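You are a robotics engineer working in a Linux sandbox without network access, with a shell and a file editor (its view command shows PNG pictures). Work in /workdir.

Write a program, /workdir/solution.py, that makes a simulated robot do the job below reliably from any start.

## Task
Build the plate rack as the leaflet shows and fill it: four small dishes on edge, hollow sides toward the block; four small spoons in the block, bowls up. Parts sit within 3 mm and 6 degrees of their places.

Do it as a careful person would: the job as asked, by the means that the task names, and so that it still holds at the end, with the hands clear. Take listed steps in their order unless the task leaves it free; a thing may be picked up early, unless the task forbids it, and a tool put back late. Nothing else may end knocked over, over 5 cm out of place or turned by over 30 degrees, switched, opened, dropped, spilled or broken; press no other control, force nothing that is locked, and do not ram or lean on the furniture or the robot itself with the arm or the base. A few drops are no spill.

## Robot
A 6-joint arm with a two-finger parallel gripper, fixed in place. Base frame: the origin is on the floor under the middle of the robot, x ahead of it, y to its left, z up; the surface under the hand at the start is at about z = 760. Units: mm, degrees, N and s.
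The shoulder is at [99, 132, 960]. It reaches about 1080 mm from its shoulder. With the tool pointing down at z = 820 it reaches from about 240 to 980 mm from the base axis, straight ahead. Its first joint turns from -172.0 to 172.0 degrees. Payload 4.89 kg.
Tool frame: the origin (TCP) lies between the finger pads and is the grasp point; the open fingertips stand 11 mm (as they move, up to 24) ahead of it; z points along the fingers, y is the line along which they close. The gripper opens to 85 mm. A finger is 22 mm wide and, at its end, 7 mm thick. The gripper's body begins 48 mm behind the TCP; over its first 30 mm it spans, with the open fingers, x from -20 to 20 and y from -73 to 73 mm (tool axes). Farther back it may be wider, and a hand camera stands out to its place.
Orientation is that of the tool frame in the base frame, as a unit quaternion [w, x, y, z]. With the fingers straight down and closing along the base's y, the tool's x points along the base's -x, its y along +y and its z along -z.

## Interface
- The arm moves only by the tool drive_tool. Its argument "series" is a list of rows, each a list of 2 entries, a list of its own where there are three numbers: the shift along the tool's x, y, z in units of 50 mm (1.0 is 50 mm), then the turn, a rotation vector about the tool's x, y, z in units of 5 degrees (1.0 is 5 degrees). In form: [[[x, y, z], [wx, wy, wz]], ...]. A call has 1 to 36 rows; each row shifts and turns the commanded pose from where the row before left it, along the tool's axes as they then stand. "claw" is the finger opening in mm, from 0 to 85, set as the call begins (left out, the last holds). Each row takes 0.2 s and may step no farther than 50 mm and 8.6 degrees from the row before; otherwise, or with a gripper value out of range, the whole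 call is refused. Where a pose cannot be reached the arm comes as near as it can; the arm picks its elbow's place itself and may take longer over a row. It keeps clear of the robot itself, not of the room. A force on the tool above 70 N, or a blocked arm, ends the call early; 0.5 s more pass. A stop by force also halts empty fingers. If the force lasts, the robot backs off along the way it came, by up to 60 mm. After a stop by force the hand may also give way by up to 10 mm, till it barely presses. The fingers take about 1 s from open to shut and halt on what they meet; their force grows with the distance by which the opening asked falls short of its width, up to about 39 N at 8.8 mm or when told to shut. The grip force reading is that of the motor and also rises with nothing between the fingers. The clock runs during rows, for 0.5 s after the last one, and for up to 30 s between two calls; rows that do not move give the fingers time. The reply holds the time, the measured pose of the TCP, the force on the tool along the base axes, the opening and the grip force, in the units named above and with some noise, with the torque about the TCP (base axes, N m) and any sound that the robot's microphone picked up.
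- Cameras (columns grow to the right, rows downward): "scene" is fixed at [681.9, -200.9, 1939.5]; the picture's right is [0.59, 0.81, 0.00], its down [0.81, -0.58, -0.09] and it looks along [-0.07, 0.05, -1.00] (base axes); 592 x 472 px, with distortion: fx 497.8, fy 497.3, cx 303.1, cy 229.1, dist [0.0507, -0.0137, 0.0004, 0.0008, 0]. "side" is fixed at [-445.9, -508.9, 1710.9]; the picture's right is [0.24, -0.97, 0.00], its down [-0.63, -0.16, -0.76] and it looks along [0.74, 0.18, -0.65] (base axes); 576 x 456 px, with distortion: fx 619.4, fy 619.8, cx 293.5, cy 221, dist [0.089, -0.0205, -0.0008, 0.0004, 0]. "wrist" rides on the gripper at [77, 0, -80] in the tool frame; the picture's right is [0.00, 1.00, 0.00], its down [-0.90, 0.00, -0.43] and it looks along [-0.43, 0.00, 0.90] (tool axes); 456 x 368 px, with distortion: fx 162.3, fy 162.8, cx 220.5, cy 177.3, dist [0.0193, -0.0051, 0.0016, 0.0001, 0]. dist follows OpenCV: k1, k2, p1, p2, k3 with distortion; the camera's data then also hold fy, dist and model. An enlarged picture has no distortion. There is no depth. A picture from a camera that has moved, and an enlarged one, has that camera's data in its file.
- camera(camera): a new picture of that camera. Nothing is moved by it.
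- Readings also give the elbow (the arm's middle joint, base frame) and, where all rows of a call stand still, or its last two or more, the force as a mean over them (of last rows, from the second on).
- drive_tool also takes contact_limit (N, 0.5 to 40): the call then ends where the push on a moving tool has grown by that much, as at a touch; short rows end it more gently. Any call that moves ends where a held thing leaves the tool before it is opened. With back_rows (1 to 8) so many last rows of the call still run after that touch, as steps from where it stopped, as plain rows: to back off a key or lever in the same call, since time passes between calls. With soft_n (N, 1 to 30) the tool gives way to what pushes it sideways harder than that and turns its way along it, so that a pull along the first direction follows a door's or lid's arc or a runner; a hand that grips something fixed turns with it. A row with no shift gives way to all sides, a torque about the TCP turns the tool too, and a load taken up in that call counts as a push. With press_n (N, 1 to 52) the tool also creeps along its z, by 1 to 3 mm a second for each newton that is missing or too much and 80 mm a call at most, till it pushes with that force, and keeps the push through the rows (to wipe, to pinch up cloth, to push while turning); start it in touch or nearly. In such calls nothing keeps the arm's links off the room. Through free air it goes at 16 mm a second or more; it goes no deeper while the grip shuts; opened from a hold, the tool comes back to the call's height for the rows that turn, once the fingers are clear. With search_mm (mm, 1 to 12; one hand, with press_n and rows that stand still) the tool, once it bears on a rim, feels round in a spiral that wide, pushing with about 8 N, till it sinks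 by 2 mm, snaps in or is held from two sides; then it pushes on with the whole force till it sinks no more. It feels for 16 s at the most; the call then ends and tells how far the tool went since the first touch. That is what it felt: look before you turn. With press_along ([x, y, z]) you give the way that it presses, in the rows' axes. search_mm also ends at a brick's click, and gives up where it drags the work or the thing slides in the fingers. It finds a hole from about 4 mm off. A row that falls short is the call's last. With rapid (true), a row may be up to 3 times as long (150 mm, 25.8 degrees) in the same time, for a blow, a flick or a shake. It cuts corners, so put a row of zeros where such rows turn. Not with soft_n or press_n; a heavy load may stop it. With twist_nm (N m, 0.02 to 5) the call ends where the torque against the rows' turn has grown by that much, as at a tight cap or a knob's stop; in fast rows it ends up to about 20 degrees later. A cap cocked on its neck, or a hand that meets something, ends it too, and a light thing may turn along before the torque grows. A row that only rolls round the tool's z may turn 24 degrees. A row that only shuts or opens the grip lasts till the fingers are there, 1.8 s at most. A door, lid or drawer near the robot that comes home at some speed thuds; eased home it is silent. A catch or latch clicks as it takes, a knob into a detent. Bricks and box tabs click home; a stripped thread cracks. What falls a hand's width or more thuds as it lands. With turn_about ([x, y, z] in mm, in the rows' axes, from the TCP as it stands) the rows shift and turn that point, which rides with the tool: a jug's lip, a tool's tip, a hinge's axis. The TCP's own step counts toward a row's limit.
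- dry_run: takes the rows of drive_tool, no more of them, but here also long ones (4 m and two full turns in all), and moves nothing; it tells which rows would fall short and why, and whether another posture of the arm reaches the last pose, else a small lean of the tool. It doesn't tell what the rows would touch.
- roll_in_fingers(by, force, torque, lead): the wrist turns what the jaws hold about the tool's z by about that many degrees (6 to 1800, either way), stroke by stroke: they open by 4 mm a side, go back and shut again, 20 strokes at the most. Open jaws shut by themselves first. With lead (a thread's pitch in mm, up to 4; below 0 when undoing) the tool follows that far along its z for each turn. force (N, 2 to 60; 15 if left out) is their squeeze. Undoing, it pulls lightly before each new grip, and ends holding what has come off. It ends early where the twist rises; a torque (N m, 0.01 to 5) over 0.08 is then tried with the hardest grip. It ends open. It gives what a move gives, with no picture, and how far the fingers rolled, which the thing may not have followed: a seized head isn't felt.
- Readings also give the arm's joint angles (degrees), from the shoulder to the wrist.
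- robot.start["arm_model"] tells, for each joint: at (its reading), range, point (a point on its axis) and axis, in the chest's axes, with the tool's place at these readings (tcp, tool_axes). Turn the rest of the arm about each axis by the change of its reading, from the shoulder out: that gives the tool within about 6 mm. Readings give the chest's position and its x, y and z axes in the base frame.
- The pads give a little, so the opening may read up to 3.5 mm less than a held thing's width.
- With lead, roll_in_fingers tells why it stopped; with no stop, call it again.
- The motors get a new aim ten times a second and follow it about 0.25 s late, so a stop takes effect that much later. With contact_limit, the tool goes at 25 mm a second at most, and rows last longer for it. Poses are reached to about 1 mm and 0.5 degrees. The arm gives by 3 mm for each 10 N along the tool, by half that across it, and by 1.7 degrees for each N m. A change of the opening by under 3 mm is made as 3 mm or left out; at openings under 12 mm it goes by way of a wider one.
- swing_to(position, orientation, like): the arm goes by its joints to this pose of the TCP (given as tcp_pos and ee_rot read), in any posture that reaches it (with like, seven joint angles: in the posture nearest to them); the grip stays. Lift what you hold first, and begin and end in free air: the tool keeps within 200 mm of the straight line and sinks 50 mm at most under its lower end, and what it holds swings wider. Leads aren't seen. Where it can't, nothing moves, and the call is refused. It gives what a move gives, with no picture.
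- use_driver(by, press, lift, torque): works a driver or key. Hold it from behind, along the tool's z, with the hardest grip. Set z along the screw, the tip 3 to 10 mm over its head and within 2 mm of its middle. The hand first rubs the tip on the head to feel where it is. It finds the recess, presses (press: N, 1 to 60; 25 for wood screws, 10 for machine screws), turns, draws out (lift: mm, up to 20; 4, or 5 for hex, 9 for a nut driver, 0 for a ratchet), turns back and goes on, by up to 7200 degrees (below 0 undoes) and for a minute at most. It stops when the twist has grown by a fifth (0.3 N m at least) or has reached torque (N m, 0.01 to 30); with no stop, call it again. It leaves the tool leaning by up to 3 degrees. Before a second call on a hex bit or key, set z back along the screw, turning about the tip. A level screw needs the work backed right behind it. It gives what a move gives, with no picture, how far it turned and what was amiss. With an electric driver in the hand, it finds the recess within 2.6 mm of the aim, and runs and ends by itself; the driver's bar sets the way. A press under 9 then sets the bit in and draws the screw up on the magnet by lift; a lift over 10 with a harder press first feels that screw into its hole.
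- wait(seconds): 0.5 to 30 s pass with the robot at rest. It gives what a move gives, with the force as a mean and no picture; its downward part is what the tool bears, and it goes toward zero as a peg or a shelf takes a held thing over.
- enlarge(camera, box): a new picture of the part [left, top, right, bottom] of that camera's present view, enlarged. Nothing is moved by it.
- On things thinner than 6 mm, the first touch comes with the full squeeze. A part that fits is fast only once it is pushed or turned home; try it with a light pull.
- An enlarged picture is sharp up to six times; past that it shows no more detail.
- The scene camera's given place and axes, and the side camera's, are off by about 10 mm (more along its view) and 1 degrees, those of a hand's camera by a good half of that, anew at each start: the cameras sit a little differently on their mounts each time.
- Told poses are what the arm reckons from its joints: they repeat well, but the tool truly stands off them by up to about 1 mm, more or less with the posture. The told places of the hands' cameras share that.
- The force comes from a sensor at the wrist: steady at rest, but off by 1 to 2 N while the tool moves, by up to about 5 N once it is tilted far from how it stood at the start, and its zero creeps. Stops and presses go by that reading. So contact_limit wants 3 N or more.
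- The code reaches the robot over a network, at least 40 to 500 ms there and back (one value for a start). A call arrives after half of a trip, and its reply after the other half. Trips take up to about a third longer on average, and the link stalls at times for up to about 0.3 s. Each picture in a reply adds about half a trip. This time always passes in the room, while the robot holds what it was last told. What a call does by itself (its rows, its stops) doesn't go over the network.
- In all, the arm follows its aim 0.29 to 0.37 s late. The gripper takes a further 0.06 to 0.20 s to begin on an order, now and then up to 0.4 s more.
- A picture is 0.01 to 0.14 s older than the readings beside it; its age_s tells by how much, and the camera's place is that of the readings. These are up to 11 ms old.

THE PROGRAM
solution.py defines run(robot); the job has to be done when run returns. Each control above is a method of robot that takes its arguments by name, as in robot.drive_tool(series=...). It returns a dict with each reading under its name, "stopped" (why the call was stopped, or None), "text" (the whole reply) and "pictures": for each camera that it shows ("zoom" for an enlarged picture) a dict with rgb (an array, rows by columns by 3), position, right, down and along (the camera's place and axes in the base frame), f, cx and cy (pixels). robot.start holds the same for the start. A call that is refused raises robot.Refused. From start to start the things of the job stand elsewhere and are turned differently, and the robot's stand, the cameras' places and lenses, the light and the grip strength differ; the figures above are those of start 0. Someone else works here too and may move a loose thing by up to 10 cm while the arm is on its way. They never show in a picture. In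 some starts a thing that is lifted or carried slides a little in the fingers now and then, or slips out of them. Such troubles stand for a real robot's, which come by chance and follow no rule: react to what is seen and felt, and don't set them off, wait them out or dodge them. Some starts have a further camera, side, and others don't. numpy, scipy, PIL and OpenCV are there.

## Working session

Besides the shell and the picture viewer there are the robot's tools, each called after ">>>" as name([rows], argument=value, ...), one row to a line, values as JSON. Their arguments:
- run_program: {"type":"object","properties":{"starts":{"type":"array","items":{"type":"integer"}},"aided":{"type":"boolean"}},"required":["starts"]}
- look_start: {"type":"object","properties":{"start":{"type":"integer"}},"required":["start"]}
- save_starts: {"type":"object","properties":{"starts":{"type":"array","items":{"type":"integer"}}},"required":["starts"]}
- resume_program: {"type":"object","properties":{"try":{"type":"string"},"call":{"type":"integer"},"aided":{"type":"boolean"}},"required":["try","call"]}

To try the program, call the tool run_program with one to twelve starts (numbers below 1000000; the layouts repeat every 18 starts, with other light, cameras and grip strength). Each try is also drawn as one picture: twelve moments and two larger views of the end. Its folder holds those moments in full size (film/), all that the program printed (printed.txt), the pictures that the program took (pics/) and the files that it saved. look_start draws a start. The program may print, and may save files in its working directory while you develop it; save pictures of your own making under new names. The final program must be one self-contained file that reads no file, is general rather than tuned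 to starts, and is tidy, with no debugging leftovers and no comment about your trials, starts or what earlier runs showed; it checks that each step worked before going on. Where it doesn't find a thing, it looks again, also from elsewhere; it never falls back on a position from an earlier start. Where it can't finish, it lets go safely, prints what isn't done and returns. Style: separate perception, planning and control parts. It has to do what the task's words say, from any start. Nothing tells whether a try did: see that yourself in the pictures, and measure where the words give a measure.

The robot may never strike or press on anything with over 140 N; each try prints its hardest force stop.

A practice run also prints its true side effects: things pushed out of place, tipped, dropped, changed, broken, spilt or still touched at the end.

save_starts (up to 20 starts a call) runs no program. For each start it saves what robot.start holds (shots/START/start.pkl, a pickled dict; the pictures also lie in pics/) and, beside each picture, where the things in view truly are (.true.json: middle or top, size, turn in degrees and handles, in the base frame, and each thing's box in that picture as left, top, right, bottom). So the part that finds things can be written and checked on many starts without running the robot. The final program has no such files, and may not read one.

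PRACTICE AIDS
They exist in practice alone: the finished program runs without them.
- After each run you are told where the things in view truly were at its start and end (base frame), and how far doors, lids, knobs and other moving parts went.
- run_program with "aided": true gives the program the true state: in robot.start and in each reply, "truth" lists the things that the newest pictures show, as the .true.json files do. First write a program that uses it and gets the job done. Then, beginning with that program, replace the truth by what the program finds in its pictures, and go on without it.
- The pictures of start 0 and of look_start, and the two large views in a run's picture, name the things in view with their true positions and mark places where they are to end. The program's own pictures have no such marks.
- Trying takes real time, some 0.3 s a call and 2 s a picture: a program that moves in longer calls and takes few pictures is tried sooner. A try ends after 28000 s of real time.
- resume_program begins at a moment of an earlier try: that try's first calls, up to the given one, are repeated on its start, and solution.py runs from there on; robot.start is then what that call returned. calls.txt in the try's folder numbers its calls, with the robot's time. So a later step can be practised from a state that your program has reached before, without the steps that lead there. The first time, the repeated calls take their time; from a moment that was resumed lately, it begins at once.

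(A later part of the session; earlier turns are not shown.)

```bash
cd /workdir; ls; wc -l src/*; ls runs 2>/dev/null | tail -5; cat dev/mk.sh dev/d.sh
```

```text
dev
mont.py
pics
runs
shots
solution.py
src
start0
tab.py
  119 src/00_geometry.py
  198 src/10_parts.py
   32 src/15_hand.py
  175 src/20_perception.py
  304 src/22_search.py
  465 src/30_planning.py
  164 src/40_control.py
  227 src/50_scout.py
  278 src/60_build.py
 1962 total
048_start93
048_start94
048_start95
048_start96
048_start97
#!/bin/bash
# dev/mk.sh experiment.py : all of src, hooks, then the experiment's run()
cd /workdir
(cat src/[0-9]*.py dev/hooks.py; cat $1) > solution.py && python3 -c "import solution"
d () 
{ 
    grep -v "dry run\|no route overlook" runs/$1/debug.txt | awk -v a=$2 -v b=$3 '{t=substr($1,2)+0} t>=a&&t<=b' | cut -c1-${4:-200}
}
```

```bash
cd /workdir; source dev/d.sh; d 048_start87 1100 1500 220 | head -120; cat runs/048_start87/printed.txt | tail -30
```

```text
t1100   load [140] q0.67 [-0.03 -0.05  0.19] [0.22 0.32 0.63]
t1100 == deliver dish w 2.0 
t1116   fit fit_rack 256 [141] q0.77 n256 [0.51 0.15 0.  ] [0.   0.   0.06]
t1117   load [142] q0.57 [-0.01 -0.02 -0.09] [-0.12 -0.14  0.26]
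t1119   creep True [ 0.83 -0.78  0.34] F [-1.0, -0.4, -1.0]
t1123   creep True [ 0.53 -0.08  1.24] F [-0.8, -0.9, -0.9]
t1125   creep True [ 0.32 -0.23  1.54] F [-0.1, 0.4, -1.2]
t1133   creep True [-0.85  0.83  0.14] F [-0.2, -0.9, -1.4]
t1135   creep True [-0.86  0.68 -0.26] F [-1.0, -0.9, -1.5]
t1140   creep True [-0.26  0.18  3.84] F [-0.4, 0.0, 0.1]
t1140 == release dish w 2.0 
t1142 grip 12.5 [ 685.2 -210.1  932.7] F [-0.45, -0.1, 0.01] w 12.9 g 0.0  
t1174   review dish [143, 144] xxx- 0.71 0.67 0.65 0.27
t1174 == pick dish w 12.9 #11
t1195   fit inspect dish [145, 146] q0.78 n180 [-1.  1.  1.] [ 1.  1. -0.] [1070.  -60.  784.] tilt 0
t1209   fit inspect dish* [147, 148, 149, 150] q0.33 n354 [ 1.  1. 10.] [0. 8. 0.] [953. 107. 830.] tilt 73
t1209 !! Dish: none can be taken.
t1209 == recover dish w 20.1 #12
t1212 grip 30.1 [892.3 103.6 963.6] F [-0.84, 0.47, -0.36] w 30.0 g 0.0  
t1239   fit fit_rack 256 [154] q0.60 n256 [-0.44  0.23  0.  ] [ 0.    0.   -0.18]
t1239   fit fit_rack 256 [155] q0.67 n256 [-0.64 -0.38  0.  ] [ 0.    0.   -0.06]
t1271   review dish [156, 157] xxx- 0.71 0.67 0.68 0.26
t1327   stock 8s spo 0.83(330,-521,778) spo 0.83(307,-543,778) spo 0.82(353,-498,779) dis 0.75(1071,-60,782) spo 0.81(285,-566,778) dis* 0.58(964,83,824)
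t1327 == pick dish w 85.1 #13
t1346   fit inspect dish [172, 173] q0.79 n180 [-2.  0.  2.] [ 1.  1. -0.] [1070.  -60.  784.] tilt 0
t1360   fit inspect dish* [174, 175, 176, 177] q0.33 n352 [ 1.  9. 10.] [0. 8. 0.] [965.  96. 828.] tilt 73
t1360 !! Dish: none can be taken.
t1360 == recover dish w 20.8 #14
t1364 grip 30.8 [909.1  89.  961.2] F [-0.39, 0.28, -0.55] w 30.7 g 0.0  
t1391   fit fit_rack 256 [181] q0.62 n256 [-0.51 -0.12  0.  ] [ 0.    0.   -0.11]
t1391   fit fit_rack 256 [182] q0.66 n256 [-0.56 -0.34  0.  ] [ 0.    0.   -0.04]
t1423   review dish [183, 184] xxx- 0.72 0.68 0.68 0.27
t1479   stock 8s spo 0.83(307,-543,778) spo 0.82(330,-521,778) dis 0.75(1071,-60,781) spo 0.82(353,-498,778) spo 0.80(285,-566,777) dis* 0.56(512,-127,809)
t1479 == pick dish w 85.1 #15
t1498   fit inspect dish [199, 200] q0.80 n180 [-2.  0.  2.] [ 1.  1. -0.] [1070.  -60.  784.] tilt 0
t933 Dish: it is no longer where it was seen.
t1209 Dish: none can be taken.
t1360 Dish: none can be taken.
```

```bash
cd /workdir; cat src/00_geometry.py src/10_parts.py src/15_hand.py src/20_perception.py
```

```text
"""Builds the plate rack of the leaflet and fills it with four dishes and four spoons.

Lengths are in mm, angles in degrees, forces in N.  A pose is a 4 x 4 matrix; without
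further words it is given in the robot's base frame.
"""
import itertools
from collections import Counter
from contextlib import suppress
from functools import cached_property
from typing import Callable, NamedTuple

import cv2
import numpy as np
from scipy import fft, ndimage
from scipy.optimize import least_squares
from scipy.spatial.distance import cdist
from scipy.spatial.transform import Rotation

TABLE, BOARD = 760, 8   # the height of the table, and that of the boards which may lie on it

# ----------------------------------------------------------------------------------------
# Geometry
# ----------------------------------------------------------------------------------------

EX, EY, UP = np.eye(3)


def unit(vector):
    vector = np.asarray(vector, float)
    return vector / np.linalg.norm(vector, axis=-1, keepdims=True)


def pose(rotation=np.eye(3), place=(0, 0, 0)):
    result = np.eye(4)
    result[:3, :3] = rotation
    result[:3, 3] = place
    return result


def rotation(vector):
    """The matrix of a rotation vector in degrees."""
    return cv2.Rodrigues(np.radians(np.asarray(vector, float)))[0]


def rotation_vector(matrix):
    return Rotation.from_matrix(matrix[:3, :3]).as_rotvec(degrees=True)


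def shift(*vector):
    return pose(place=np.ravel(vector))


def turn(axis, degrees):
    return pose(rotation(unit(axis) * degrees))


def nudge(six):
    """The pose of three shifts and a rotation vector."""
    return pose(rotation(six[3:]), six[:3])


def inverse(a):
    return pose(a[:3, :3].T, -a[:3, :3].T @ a[:3, 3])


def apply(a, points):
    return np.asarray(points, float) @ a[:3, :3].T + a[:3, 3]


def frame(place, z, x):
    """A pose whose z axis is z and whose x axis is as near to x as can be."""
    z = unit(z)
    x = unit(np.asarray(x, float) - z * np.dot(x, z))
    return pose(np.c_[x, np.cross(z, x), z], place)


def heading(degrees):
    return np.array([np.cos(np.radians(degrees)), np.sin(np.radians(degrees)), 0.0])


def bearing(vector):
    return np.degrees(np.arctan2(vector[1], vector[0]))


def level(vector):
    return unit([vector[0], vector[1], 0.0])


def angle_between(a, b):
    return np.degrees(np.arccos(np.clip(np.dot(unit(a), unit(b)), -1, 1)))


def apart(a, b):
    """The distance and the angle between two poses."""
    return np.linalg.norm(a[:3, 3] - b[:3, 3]), np.linalg.norm(rotation_vector(inverse(a) @ b))


def blend(a, b, share):
    spin = rotation_vector(inverse(a) @ b)
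    return pose(a[:3, :3] @ rotation(spin * share), a[:3, 3] + share * (b[:3, 3] - a[:3, 3]))


def corners(*ranges):
    return np.array(list(itertools.product(*ranges)), float)


def line(a, b, step, spin):
    """Poses from a to b that are at most this step and this turn apart."""
    distance, angle = apart(a, b)
    count = int(max(1, np.ceil(distance / step), np.ceil(angle / spin)))
    return [blend(a, b, (i + 1) / count) for i in range(count)]


def lines(poses, step, spin):
    return [between for a, b in zip(poses, poses[1:]) for between in line(a, b, step, spin)]


def turn_at(point, axis, degrees):
    return shift(point) @ turn(axis, degrees) @ shift(-np.asarray(point))


# ----------------------------------------------------------------------------------------
# The parts: their outlines, their bulk and their places on the rack
# ----------------------------------------------------------------------------------------
# An outline has one row for each spot on an edge: place, direction, and a wire's radius.


def polyline(points, step, radius=0.0, closed=False):
    points, rows = np.asarray(points, float), []
    for a, b in zip(points, np.roll(points, -1, 0) if closed else points[1:]):
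        count = max(1, round(np.linalg.norm(b - a) / step))
        rows += [np.r_[a + (b - a) * (i + 0.5) / count, unit(b - a), radius] for i in range(count)]
    return np.array(rows)


def arc(centre, first, second, count, begin=0, end=360, radius=0.0):
    """Part of the ellipse with the half axes first and second."""
    angles = np.radians(begin + (np.arange(count) + 0.5) / count * (end - begin))[:, None]
    cos, sin = np.cos(angles), np.sin(angles)
    return np.c_[centre + cos * first + sin * second, unit(cos * second - sin * first), np.full(count, radius)]


def rectangle(centre, half_x, half_y, step):
    signs = np.array([[-1, -1, 0], [1, -1, 0], [1, 1, 0], [-1, 1, 0]])
    return polyline(centre + signs * [half_x, half_y, 0], step, closed=True)


def moved_outline(a, rows):
    return np.c_[apply(a, rows[:, :3]), rows[:, 3:6] @ a[:3, :3].T, rows[:, 6]]


def balls(points, radius):
    return np.c_[points, np.full(len(points), float(radius))]


def beads(a, b, count, radius):
    return balls(np.linspace(a, b, count), radius)


def moved_balls(a, spheres):
    return np.c_[apply(a, spheres[:, :3]), spheres[:, 3]]


class Solid(NamedTuple):
    """A box, or a cylinder about z if it is a disc."""
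    pose: np.ndarray
    half: tuple
    disc: bool = False


def distances(spheres, solids):
    """How far each ball is from the nearest solid."""
    if not solids:
        return np.full(len(spheres), np.inf)
    poses = np.array([solid.pose for solid in solids])
    half = np.array([solid.half for solid in solids], float)
    discs = np.array([solid.disc for solid in solids])
    local = np.abs((spheres[:, :3] - poses[:, None, :3, 3]) @ poses[:, :3, :3])
    local[discs, :, 0] = np.hypot(local[discs, :, 0], local[discs, :, 1])
    local[discs, :, 1] = 0
    beyond = local - half[:, None]
    gaps = np.linalg.norm(np.maximum(beyond, 0), axis=2) + np.minimum(beyond.max(2), 0)
    return gaps.min(0) - spheres[:, 3]


class Kind:
    """A kind of thing: its outline, solids for when it stands, and balls for when it is carried."""

    def __init__(self, name, outline, solids, spheres=np.zeros((0, 4)), twin=None):
        self.name, self.outline, self.solids, self.balls = name, outline, solids, spheres
        self.twins = [np.eye(4)] if twin is None else [np.eye(4), turn(twin, 180)]
        self.middle = (outline[:, :3].min(0) + outline[:, :3].max(0)) / 2
        self.normal = np.linalg.svd(outline[:, :3] - outline[:, :3].mean(0), full_matrices=False)[2][2]

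    def hull(self, where, margin=0.0):
        """The corners of a box round a thing of this kind."""
        points = self.outline[:, :3]
        return apply(where, corners(*zip(points.min(0) - margin, points.max(0) + margin)))

    def bulk(self, where):
        return [solid._replace(pose=where @ solid.pose) for solid in self.solids]

    def lowest(self, where):
        return min(solid.pose[2, 3] - np.abs(solid.pose[2, :3]) @ solid.half for solid in self.bulk(where))


# The base: origin in the middle of its top, x toward the dowels.
BASE_HEIGHT, HOLE_Y, HOLE_RADIUS, HOLE_DEPTH = 20, 58, 3.2, 14
DOWEL_X, DOWEL_Y, DOWEL_HEIGHT, RIB_Y = 90, 35, 12, 36
DIVIDER_ROW = (-125, -95, -65, -35, -5)
HOLES = corners(DIVIDER_ROW, [-HOLE_Y, HOLE_Y], [0])
BASE = Kind('base', rectangle((0, 0, 0), 150, 75, 7), [Solid(shift(0, 0, -10), (150, 75, 10))]
            + [Solid(shift(DOWEL_X, y, 6), (4, 4, 6), True) for y in (-DOWEL_Y, DOWEL_Y)]
            + [Solid(shift(-65, y, 3.5), (74, 4, 3.5)) for y in (-RIB_Y, RIB_Y)], twin=UP)


def base_silhouette(eye):
    """The base's outline from an eye given in its axes: where a side shows, its lower edge."""
    rows = BASE.outline.copy()
    rows[((eye - rows[:, :3]) * np.cross(rows[:, 3:6], UP)).sum(1) > 0, 2] -= BASE_HEIGHT
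    return rows


# A divider: origin in the middle of its top bar, x along the bar, legs down.
WIRE, LEG, CROSSBAR = 2.8, 127, 80.2
WIRES = np.r_[
    polyline([[-48, 0, 0], [48, 0, 0]], 5, WIRE),
    polyline([[-54, 0, -CROSSBAR], [54, 0, -CROSSBAR]], 6, WIRE),
    polyline([[-58, 0, -11], [-58, 0, 5 - LEG]], 6, WIRE),
    polyline([[58, 0, -11], [58, 0, 5 - LEG]], 6, WIRE),
    arc([48, 0, -10], 10 * EX, 10 * UP, 3, 0, 90, WIRE),
    arc([-48, 0, -10], 10 * EX, 10 * UP, 3, 90, 180, WIRE)]
DIVIDER = Kind('divider', WIRES, [Solid(shift(0, 0, -62), (61, 3, 65))],
               balls(np.r_[WIRES[::2, :3], corners([-58, 58], [0], [4 - LEG])], 4), UP)
SOCKETS = Solid(shift(0, 0, -118), (70, 18, 10))

# The block: origin in the middle of its top, x along its row of slots.
BLOCK_HEIGHT, SLOT_DEPTH = 60, 44
SLOT_ROW = (-45, -15, 15, 45)
BLOCK = Kind('block', np.concatenate(
    [rectangle((0, 0, 0), 60, 20, 4)] + [rectangle((x, 0, 0), 2.5, 6.3, 3) for x in SLOT_ROW]),
    [Solid(shift(0, 0, -30), (60, 20, 30))],
    balls(corners([-52, -26, 0, 26, 52], [-12, 12], [-8, -30, -52]), 12), UP)

# A dish: origin in the middle of its rim, z out of the hollow.
RIM, BRIM, FLOOR, DISH_HEIGHT = 70.5, 58.5, 51, 18
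DISH = Kind('dish', arc([0, 0, -0.7], 69.8 * EX, 69.8 * EY, 90),
            [Solid(shift(0, 0, -9), (RIM, RIM, 9), True)],
            np.r_[balls(arc([0, 0, -2], 66 * EX, 66 * EY, 20)[:, :3], 6),
                  balls(arc([0, 0, -10], 44 * EX, 44 * EY, 12)[:, :3], 10)])


def dish_profile(eye):
    """What shows of a dish from an eye in its rim's plane, given in its axes: its wall's sides and its floor."""
    facing, half = bearing(eye), np.degrees(np.arccos(BRIM / np.hypot(*eye[:2])))
    walls = [polyline([BRIM * heading(degrees) - 1.5 * UP, FLOOR * heading(degrees) - DISH_HEIGHT * UP], 1.5)[1:-1]
             for degrees in (facing - half, facing + half)]
    floor = arc(-DISH_HEIGHT * UP, FLOOR * EX, FLOOR * EY, 24, facing - half + 12, facing + half - 12)
    return np.concatenate(walls + [floor])


# A spoon: origin in its middle, x toward the bowl, z across its flat.
SPOON_END, BOWL = 68, ([47.7, 0, 1.1], 20.4 * EX, 13.1 * EY)
SPOON = Kind('spoon', np.concatenate(
    [polyline([[30, 3.5 * s, 1], [-12, 5.5 * s, 1], [-65.5, 5.5 * s, 1], [-68, 3.5 * s, 1], [-68, 0, 1]], 3)
     for s in (1, -1)] + [arc(*BOWL, 28, -155, 155)]),
    [Solid(shift(-19, 0, 0), (49, 5.5, 1.5)), Solid(shift(48.5, 0, 0), (19.5, 13, 3))],
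    np.r_[balls(corners(range(-63, 40, 14), [0], [0]), 6), balls(corners([42, 56], [0], [0]), 13)], EX)

# What shows of a spoon between the fingers: the handle's two ends and the shoulders of the bowl.
HELD_SPOON = np.concatenate(
    [polyline(np.multiply(points, [1, side, 1]), step) for side in (1, -1) for points, step in (
        ([[-36, 5.5, 1], [-65.5, 5.5, 1]], 2), ([[-68, 3.5, 1], [-68, 0, 1]], 0.8),
        ([[10, 4.45, 1], [26, 3.7, 1]], 2), ([[30, 2.5, 1], [30, 0, 1]], 0.8))]
    + [arc(*BOWL, 4, *ends) for ends in ((143, 160), (-160, -143))])

STEEL = (DIVIDER, DISH, SPOON)

# The leaflet on its stand: origin in the middle of its foot, x to its right, y toward its back.
# Its outline is the boldest of its print: the base in the plan view and in the six pictures.
SHEET, LEAFLET_HEIGHT = turn(EX, 60), 266
PICTURED_BASES = ((-138.5, 171, 1), (-38, 150.5, 1), (63, 158, 1), (163.5, 149.5, 1), (-139, 25, 1), (-7.5, 19, 1.5))
LEAFLET = Kind('leaflet', moved_outline(SHEET, np.concatenate(
    [rectangle((126, 70.3, 0), 25.8, 51.6, 6)]
    + [polyline([x, y, 0] + size * np.array([[-57.7, 33, 0], [0, 0, 0], [33.5, 14.2, 0]]), 6)
       for x, y, size in PICTURED_BASES])),
    [Solid(SHEET @ shift(0, 154, -3), (214, 154, 6)), Solid(shift(0, 170, 110), (210, 40, 110))])


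class Place:
    """Where on the base the leaflet wants a part, and the height below which it is hidden there."""

    def __init__(self, kind, where, sunk=0):
        self.kind, self.pose, self.sunk = kind, where, sunk


# The leaflet's steps, in their order.
STEPS = [
    [Place(DIVIDER, frame([x, 0, LEG - HOLE_DEPTH], UP, EY)) for x in DIVIDER_ROW],
    [Place(BLOCK, frame([DOWEL_X, 0, BLOCK_HEIGHT], UP, EY))],
    [Place(DISH, frame([x + 22.7, 0, RIM], EX, UP)) for x in DIVIDER_ROW[-2::-1]],
    [Place(SPOON, frame([DOWEL_X, y, BLOCK_HEIGHT - SLOT_DEPTH + SPOON_END], EY, UP), BLOCK_HEIGHT) for y in SLOT_ROW]]
PLACES = [place for step in STEPS for place in step]


def above(height, where, rows):
    """The rows of an outline that lie above a height when it has that pose."""
    return rows[apply(where, rows[:, :3])[:, 2] > height]


def rack_outline(built, eye):
    """What shows well of the rack from an eye given in the base's axes: base, free holes and block."""
    parts = [base_silhouette(eye)]
    for place in STEPS[0]:
        if place not in built:
            parts += [arc([place.pose[0, 3], y, 0], HOLE_RADIUS * EX, HOLE_RADIUS * EY, 8) for y in (-HOLE_Y, HOLE_Y)]
    return np.concatenate(parts + [moved_outline(place.pose, BLOCK.outline) for place in built if place.kind is BLOCK])


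# ----------------------------------------------------------------------------------------
# The hand, in the tool's axes
# ----------------------------------------------------------------------------------------

FINGER_WIDTH, FINGER_THICKNESS = 22, 7
TOOL_DOWN = pose(np.diag([-1.0, 1.0, -1.0]))
HAND_CAMERA = frame([77, 0, -80], [-0.4305, 0, 0.9026], EY)
PALM = np.r_[beads([0, 0, -262], [0, 0, -92], 8, 43),
             beads([0, -48, -66], [0, 48, -66], 7, 23),
             beads([0, -22, -38], [0, 22, -38], 3, 17),
             beads([45, 0, -118], [80, 0, -92], 2, 32)]


def fingertip(opening):
    """How far the fingertips stand ahead of the tool's origin: they swing on links."""
    return np.sqrt(57.5 ** 2 - (opening / 2 - 5.6) ** 2) - 32.9


def fingers(opening):
    return balls(corners([-5, 5], [-opening / 2 - 5, opening / 2 + 5], fingertip(opening) - np.arange(8, 50, 12)), 8.5)


def downhill(tool):
    """The way in which a held thing slides between the pads."""
    return unit(tool[2, 1] * tool[:3, 1] - UP + 1e-6 * tool[:3, 2])


def finger_corners(opening):
    outside = opening / 2 + FINGER_THICKNESS
    return corners([-FINGER_WIDTH / 2, FINGER_WIDTH / 2], [-outside, outside], [fingertip(opening)])


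# ----------------------------------------------------------------------------------------
# Perception: cameras, and outlines fitted to the edges in their pictures
# ----------------------------------------------------------------------------------------


def sample(image, pixels):
    pixels = pixels.astype(np.float32)
    return cv2.remap(image, pixels[..., 0], pixels[..., 1], cv2.INTER_LINEAR, borderMode=cv2.BORDER_CONSTANT)


def gradients(rgb):
    """The slopes of brightness and colour along a picture's columns and rows."""
    light = np.sqrt(cv2.GaussianBlur(rgb.astype(np.float32), (0, 0), 0.8) + 4)
    mix = (2 * light - light.mean(2, keepdims=True)) / np.float32(np.sqrt(3))
    return [cv2.Sobel(mix, cv2.CV_32F, dx, 1 - dx, ksize=3) / 8 for dx in (1, 0)]


class View:
    """A picture with its camera's pose; one from the hand also knows the tool's pose and opening."""

    def __init__(self, picture, eye, tool=None, opening=None):
        self.rgb = np.ascontiguousarray(np.asarray(picture['rgb'])[..., :3])
        self.eye, self.tool, self.opening = eye, tool, opening
        self.size = np.array(self.rgb.shape[1::-1])
        self.focal = np.array([picture['f'], picture.get('fy', picture['f'])])
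        self.centre = np.array([picture['cx'], picture['cy']])
        self.lens = np.asarray(picture.get('dist', np.zeros(5)), float)

    @cached_property
    def slopes(self):
        return gradients(self.rgb)

    def project(self, points):
        local = apply(inverse(self.eye), points)
        flat = local[..., :2] / np.maximum(local[..., 2:], 1.0)
        if self.lens.any():
            k1, k2, p1, p2, k3 = self.lens
            x, y = flat[..., 0], flat[..., 1]
            square = np.minimum(x * x + y * y, 4.0)
            gain = 1 + square * (k1 + square * (k2 + square * k3))
            flat = np.stack([x * gain + 2 * p1 * x * y + p2 * (square + 2 * x * x),
                             y * gain + 2 * p2 * x * y + p1 * (square + 2 * y * y)], -1)
        return self.centre + self.focal * flat

    def on_plane(self, pixels, plane):
        """Where the pixels' rays meet the x-y plane of a pose."""
        flat = (np.atleast_2d(pixels) - self.centre) / self.focal
        if self.lens.any():
            flat = cv2.undistortPoints(flat[:, None], np.eye(3), self.lens)[:, 0]
        rays = np.c_[flat, np.ones(len(flat))] @ self.eye[:3, :3].T
        lengths = (plane[:3, 3] - self.eye[:3, 3]) @ plane[:3, 2] / (rays @ plane[:3, 2])
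        return self.eye[:3, 3] + rays * lengths[:, None]

    def shows(self, points):
        """Which points are in the picture and not behind the fingers."""
        pixels = self.project(points)
        shown = (pixels > 2).all(-1) & (pixels < self.size - 3).all(-1)
        shown &= unit(points - self.eye[:3, 3]) @ self.eye[:3, 2] > 0.3
        if self.opening is None:
            return shown
        local, eye = (apply(inverse(self.tool), p) for p in (points, self.eye[:3, 3]))
        for x in (13, 6, 0, -6, -12):
            share = (x - eye[0]) / np.minimum(local[..., 0] - eye[0], -1e-6)
            crossing = eye + share[..., None] * (local - eye)
            back = fingertip(self.opening) - crossing[..., 2]
            aside = np.abs(crossing[..., 1]) - self.opening / 2
            thickness = np.interp(back, [6, 8, 36, 42, 50], [9.5, 16, 18, 40, 70])
            shown &= ~((share < 1) & (back > -2) & (aside < thickness) & ((aside > -1.5) | (back > 36)))
        return shown


def edge_strength(slopes, normals, floor=0.15):
    """From 0 to 1, how clearly the slopes run across an edge and not along it."""
    slope_x, slope_y = slopes
    x, y = normals[..., :1], normals[..., 1:]
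    across = np.linalg.norm(slope_x * x + slope_y * y, axis=-1)
    along = np.linalg.norm(slope_y * x - slope_x * y, axis=-1)
    excess = np.maximum(across - along, 0)
    return 0.9 * excess ** 2 / (excess ** 2 + floor ** 2) + 0.1 * np.minimum(excess, 1)


def nearby_edges(view, rows, reach, keep=5):
    """For the shown rows of a placed outline: which they are, the way across them, and the
    offsets and strengths of the best edges along that way."""
    points, tangents, radii = rows[:, :3], rows[:, 3:6], rows[:, 6:]
    across = np.cross(tangents, unit(points - view.eye[:3, 3]))
    sines = np.linalg.norm(across, axis=1)
    across /= sines[:, None] + 1e-9
    shown = (sines > 0.12) & view.shows(points + across * radii) & view.shows(points - across * radii)
    points, tangents, radii, across = points[shown], tangents[shown], radii[shown], across[shown]
    if not shown.any():
        return shown, across, np.zeros((0, keep)), np.zeros((0, keep))
    pixels = view.project(points)
    along = unit(view.project(points + 0.1 * tangents) - pixels)[:, None]
    normals = along[..., ::-1] * [1, -1]
    scales = ((view.project(points + 0.1 * across) - pixels) * normals[:, 0]).sum(1, keepdims=True) / 0.1
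    step = min(0.7 / np.median(np.abs(scales)), reach / 3)
    offsets = np.arange(-np.ceil(reach / step) - 1, np.ceil(reach / step) + 2) * step

    def slopes(aside):
        spots = pixels[:, None] + (scales * (offsets + aside))[..., None] * normals
        return np.array([sum(sample(slope, spots + k * along) for k in (-2, 0, 2)) / 3 for slope in view.slopes])

    if radii.any():
        left, right = slopes(radii), slopes(-radii)
        profile = np.sqrt(edge_strength(left, normals) * edge_strength(right, normals))
        profile = np.minimum(profile, edge_strength((left - right) / 2, normals))
    else:
        profile = edge_strength(slopes(0), normals)
    before, here, after = profile[:, :-2], profile[:, 1:-1], profile[:, 2:]
    peaks = np.where((here > before) & (here >= after), here, 0)
    best = np.argsort(-peaks * (1 - 0.2 * np.abs(offsets[1:-1]) / reach), axis=1)[:, :keep]
    before, here, after, peaks = (np.take_along_axis(a, best, 1) for a in (before, here, after, peaks))
    between = np.clip(0.5 * (before - after) / np.minimum(before - 2 * here + after, -1e-9), -0.5, 0.5)
    return shown, across, offsets[1:-1][best] + step * between, peaks


class Fit(NamedTuple):
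    """A pose, how well the shown outline lies on edges there (0 to 1), and how much of it was shown."""
    pose: np.ndarray
    quality: float
    shown: int


def best_of(fits):
    return max(fits, key=lambda result: result.quality)


def fit(views, outline, guess, spread, reaches=(8, 3, 1.5), tolerance=0.5, about=None):
    """Moves an outline onto the pictures' edges.

    The spread tells how far the guess may be off, as three shifts and three turns in the axes
    of the pose 'about' (the guess itself if there is none).
    """
    about = guess if about is None else about
    own, lengthwise = inverse(about) @ guess, np.abs(outline[:, 3]) > 0.7
    outline = moved_outline(own, outline)
    basis = np.diag(np.asarray(spread, float))[np.asarray(spread) > 0]
    state, identity, chance = np.zeros(len(basis)), np.eye(len(basis)), np.random.default_rng(0)
    for reach in reaches:
        rows = moved_outline(about @ nudge(state @ basis), outline)
        motions = np.stack([apply(about @ nudge((state + 1e-3 * e) @ basis), outline[:, :3]) - rows[:, :3]
                            for e in identity], -1) / 1e-3
        found = [nearby_edges(view, rows, reach) for view in views]
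        slopes = np.concatenate([np.einsum('ni,nik->nk', across, motions[shown]) for shown, across, _, _ in found])
        offsets = np.concatenate([edges[2] for edges in found]) + (slopes @ state)[:, None]
        weights = np.concatenate([edges[3] for edges in found])
        if len(slopes) < 8 or weights.sum() < 1:
            return Fit(guess, 0.0, len(slopes))

        def support(states, width):
            return weights * np.exp(-0.5 * (((states @ slopes.T)[:, :, None] - offsets) / width) ** 2)

        def merit(states, width):
            return support(states, width).max(2).sum(1) - (states ** 2).sum(1)

        width, states = max(tolerance, reach / 10), state[None]
        if reach != reaches[-1]:
            picks = chance.choice(offsets.size, (500, len(basis)), p=(weights / weights.sum()).ravel())
            a, b = slopes[picks // offsets.shape[1]], offsets.ravel()[picks][..., None]
            drawn = np.linalg.solve(a.transpose(0, 2, 1) @ a + identity * width ** 2, a.transpose(0, 2, 1) @ b)
            states = np.r_[states, drawn[..., 0]]
            states = states[np.argsort(-merit(states, 2 * width))[:24]]
        for soft in width * np.array([2, 1.5, 1, 1, 1, 1]):
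            backing = support(states, soft)
            weight, offset = backing.max(2), offsets[np.arange(len(offsets)), backing.argmax(2)]
            normal = (slopes.T * weight[:, None]) @ slopes + 2 * soft ** 2 * identity
            states = np.linalg.solve(normal, ((weight * offset) @ slopes)[..., None])[..., 0]
        state = states[np.argmax(merit(states, width))]
    backing = support(state[None], width).max(2)[0]
    lengthwise = np.concatenate([lengthwise[edges[0]] for edges in found])
    shares = [backing[group].mean() for group in (lengthwise, ~lengthwise) if group.sum() >= 4]
    return Fit(about @ nudge(state @ basis) @ own, len(shares) / np.sum(1 / np.maximum(shares, 1e-6)), len(slopes))
```

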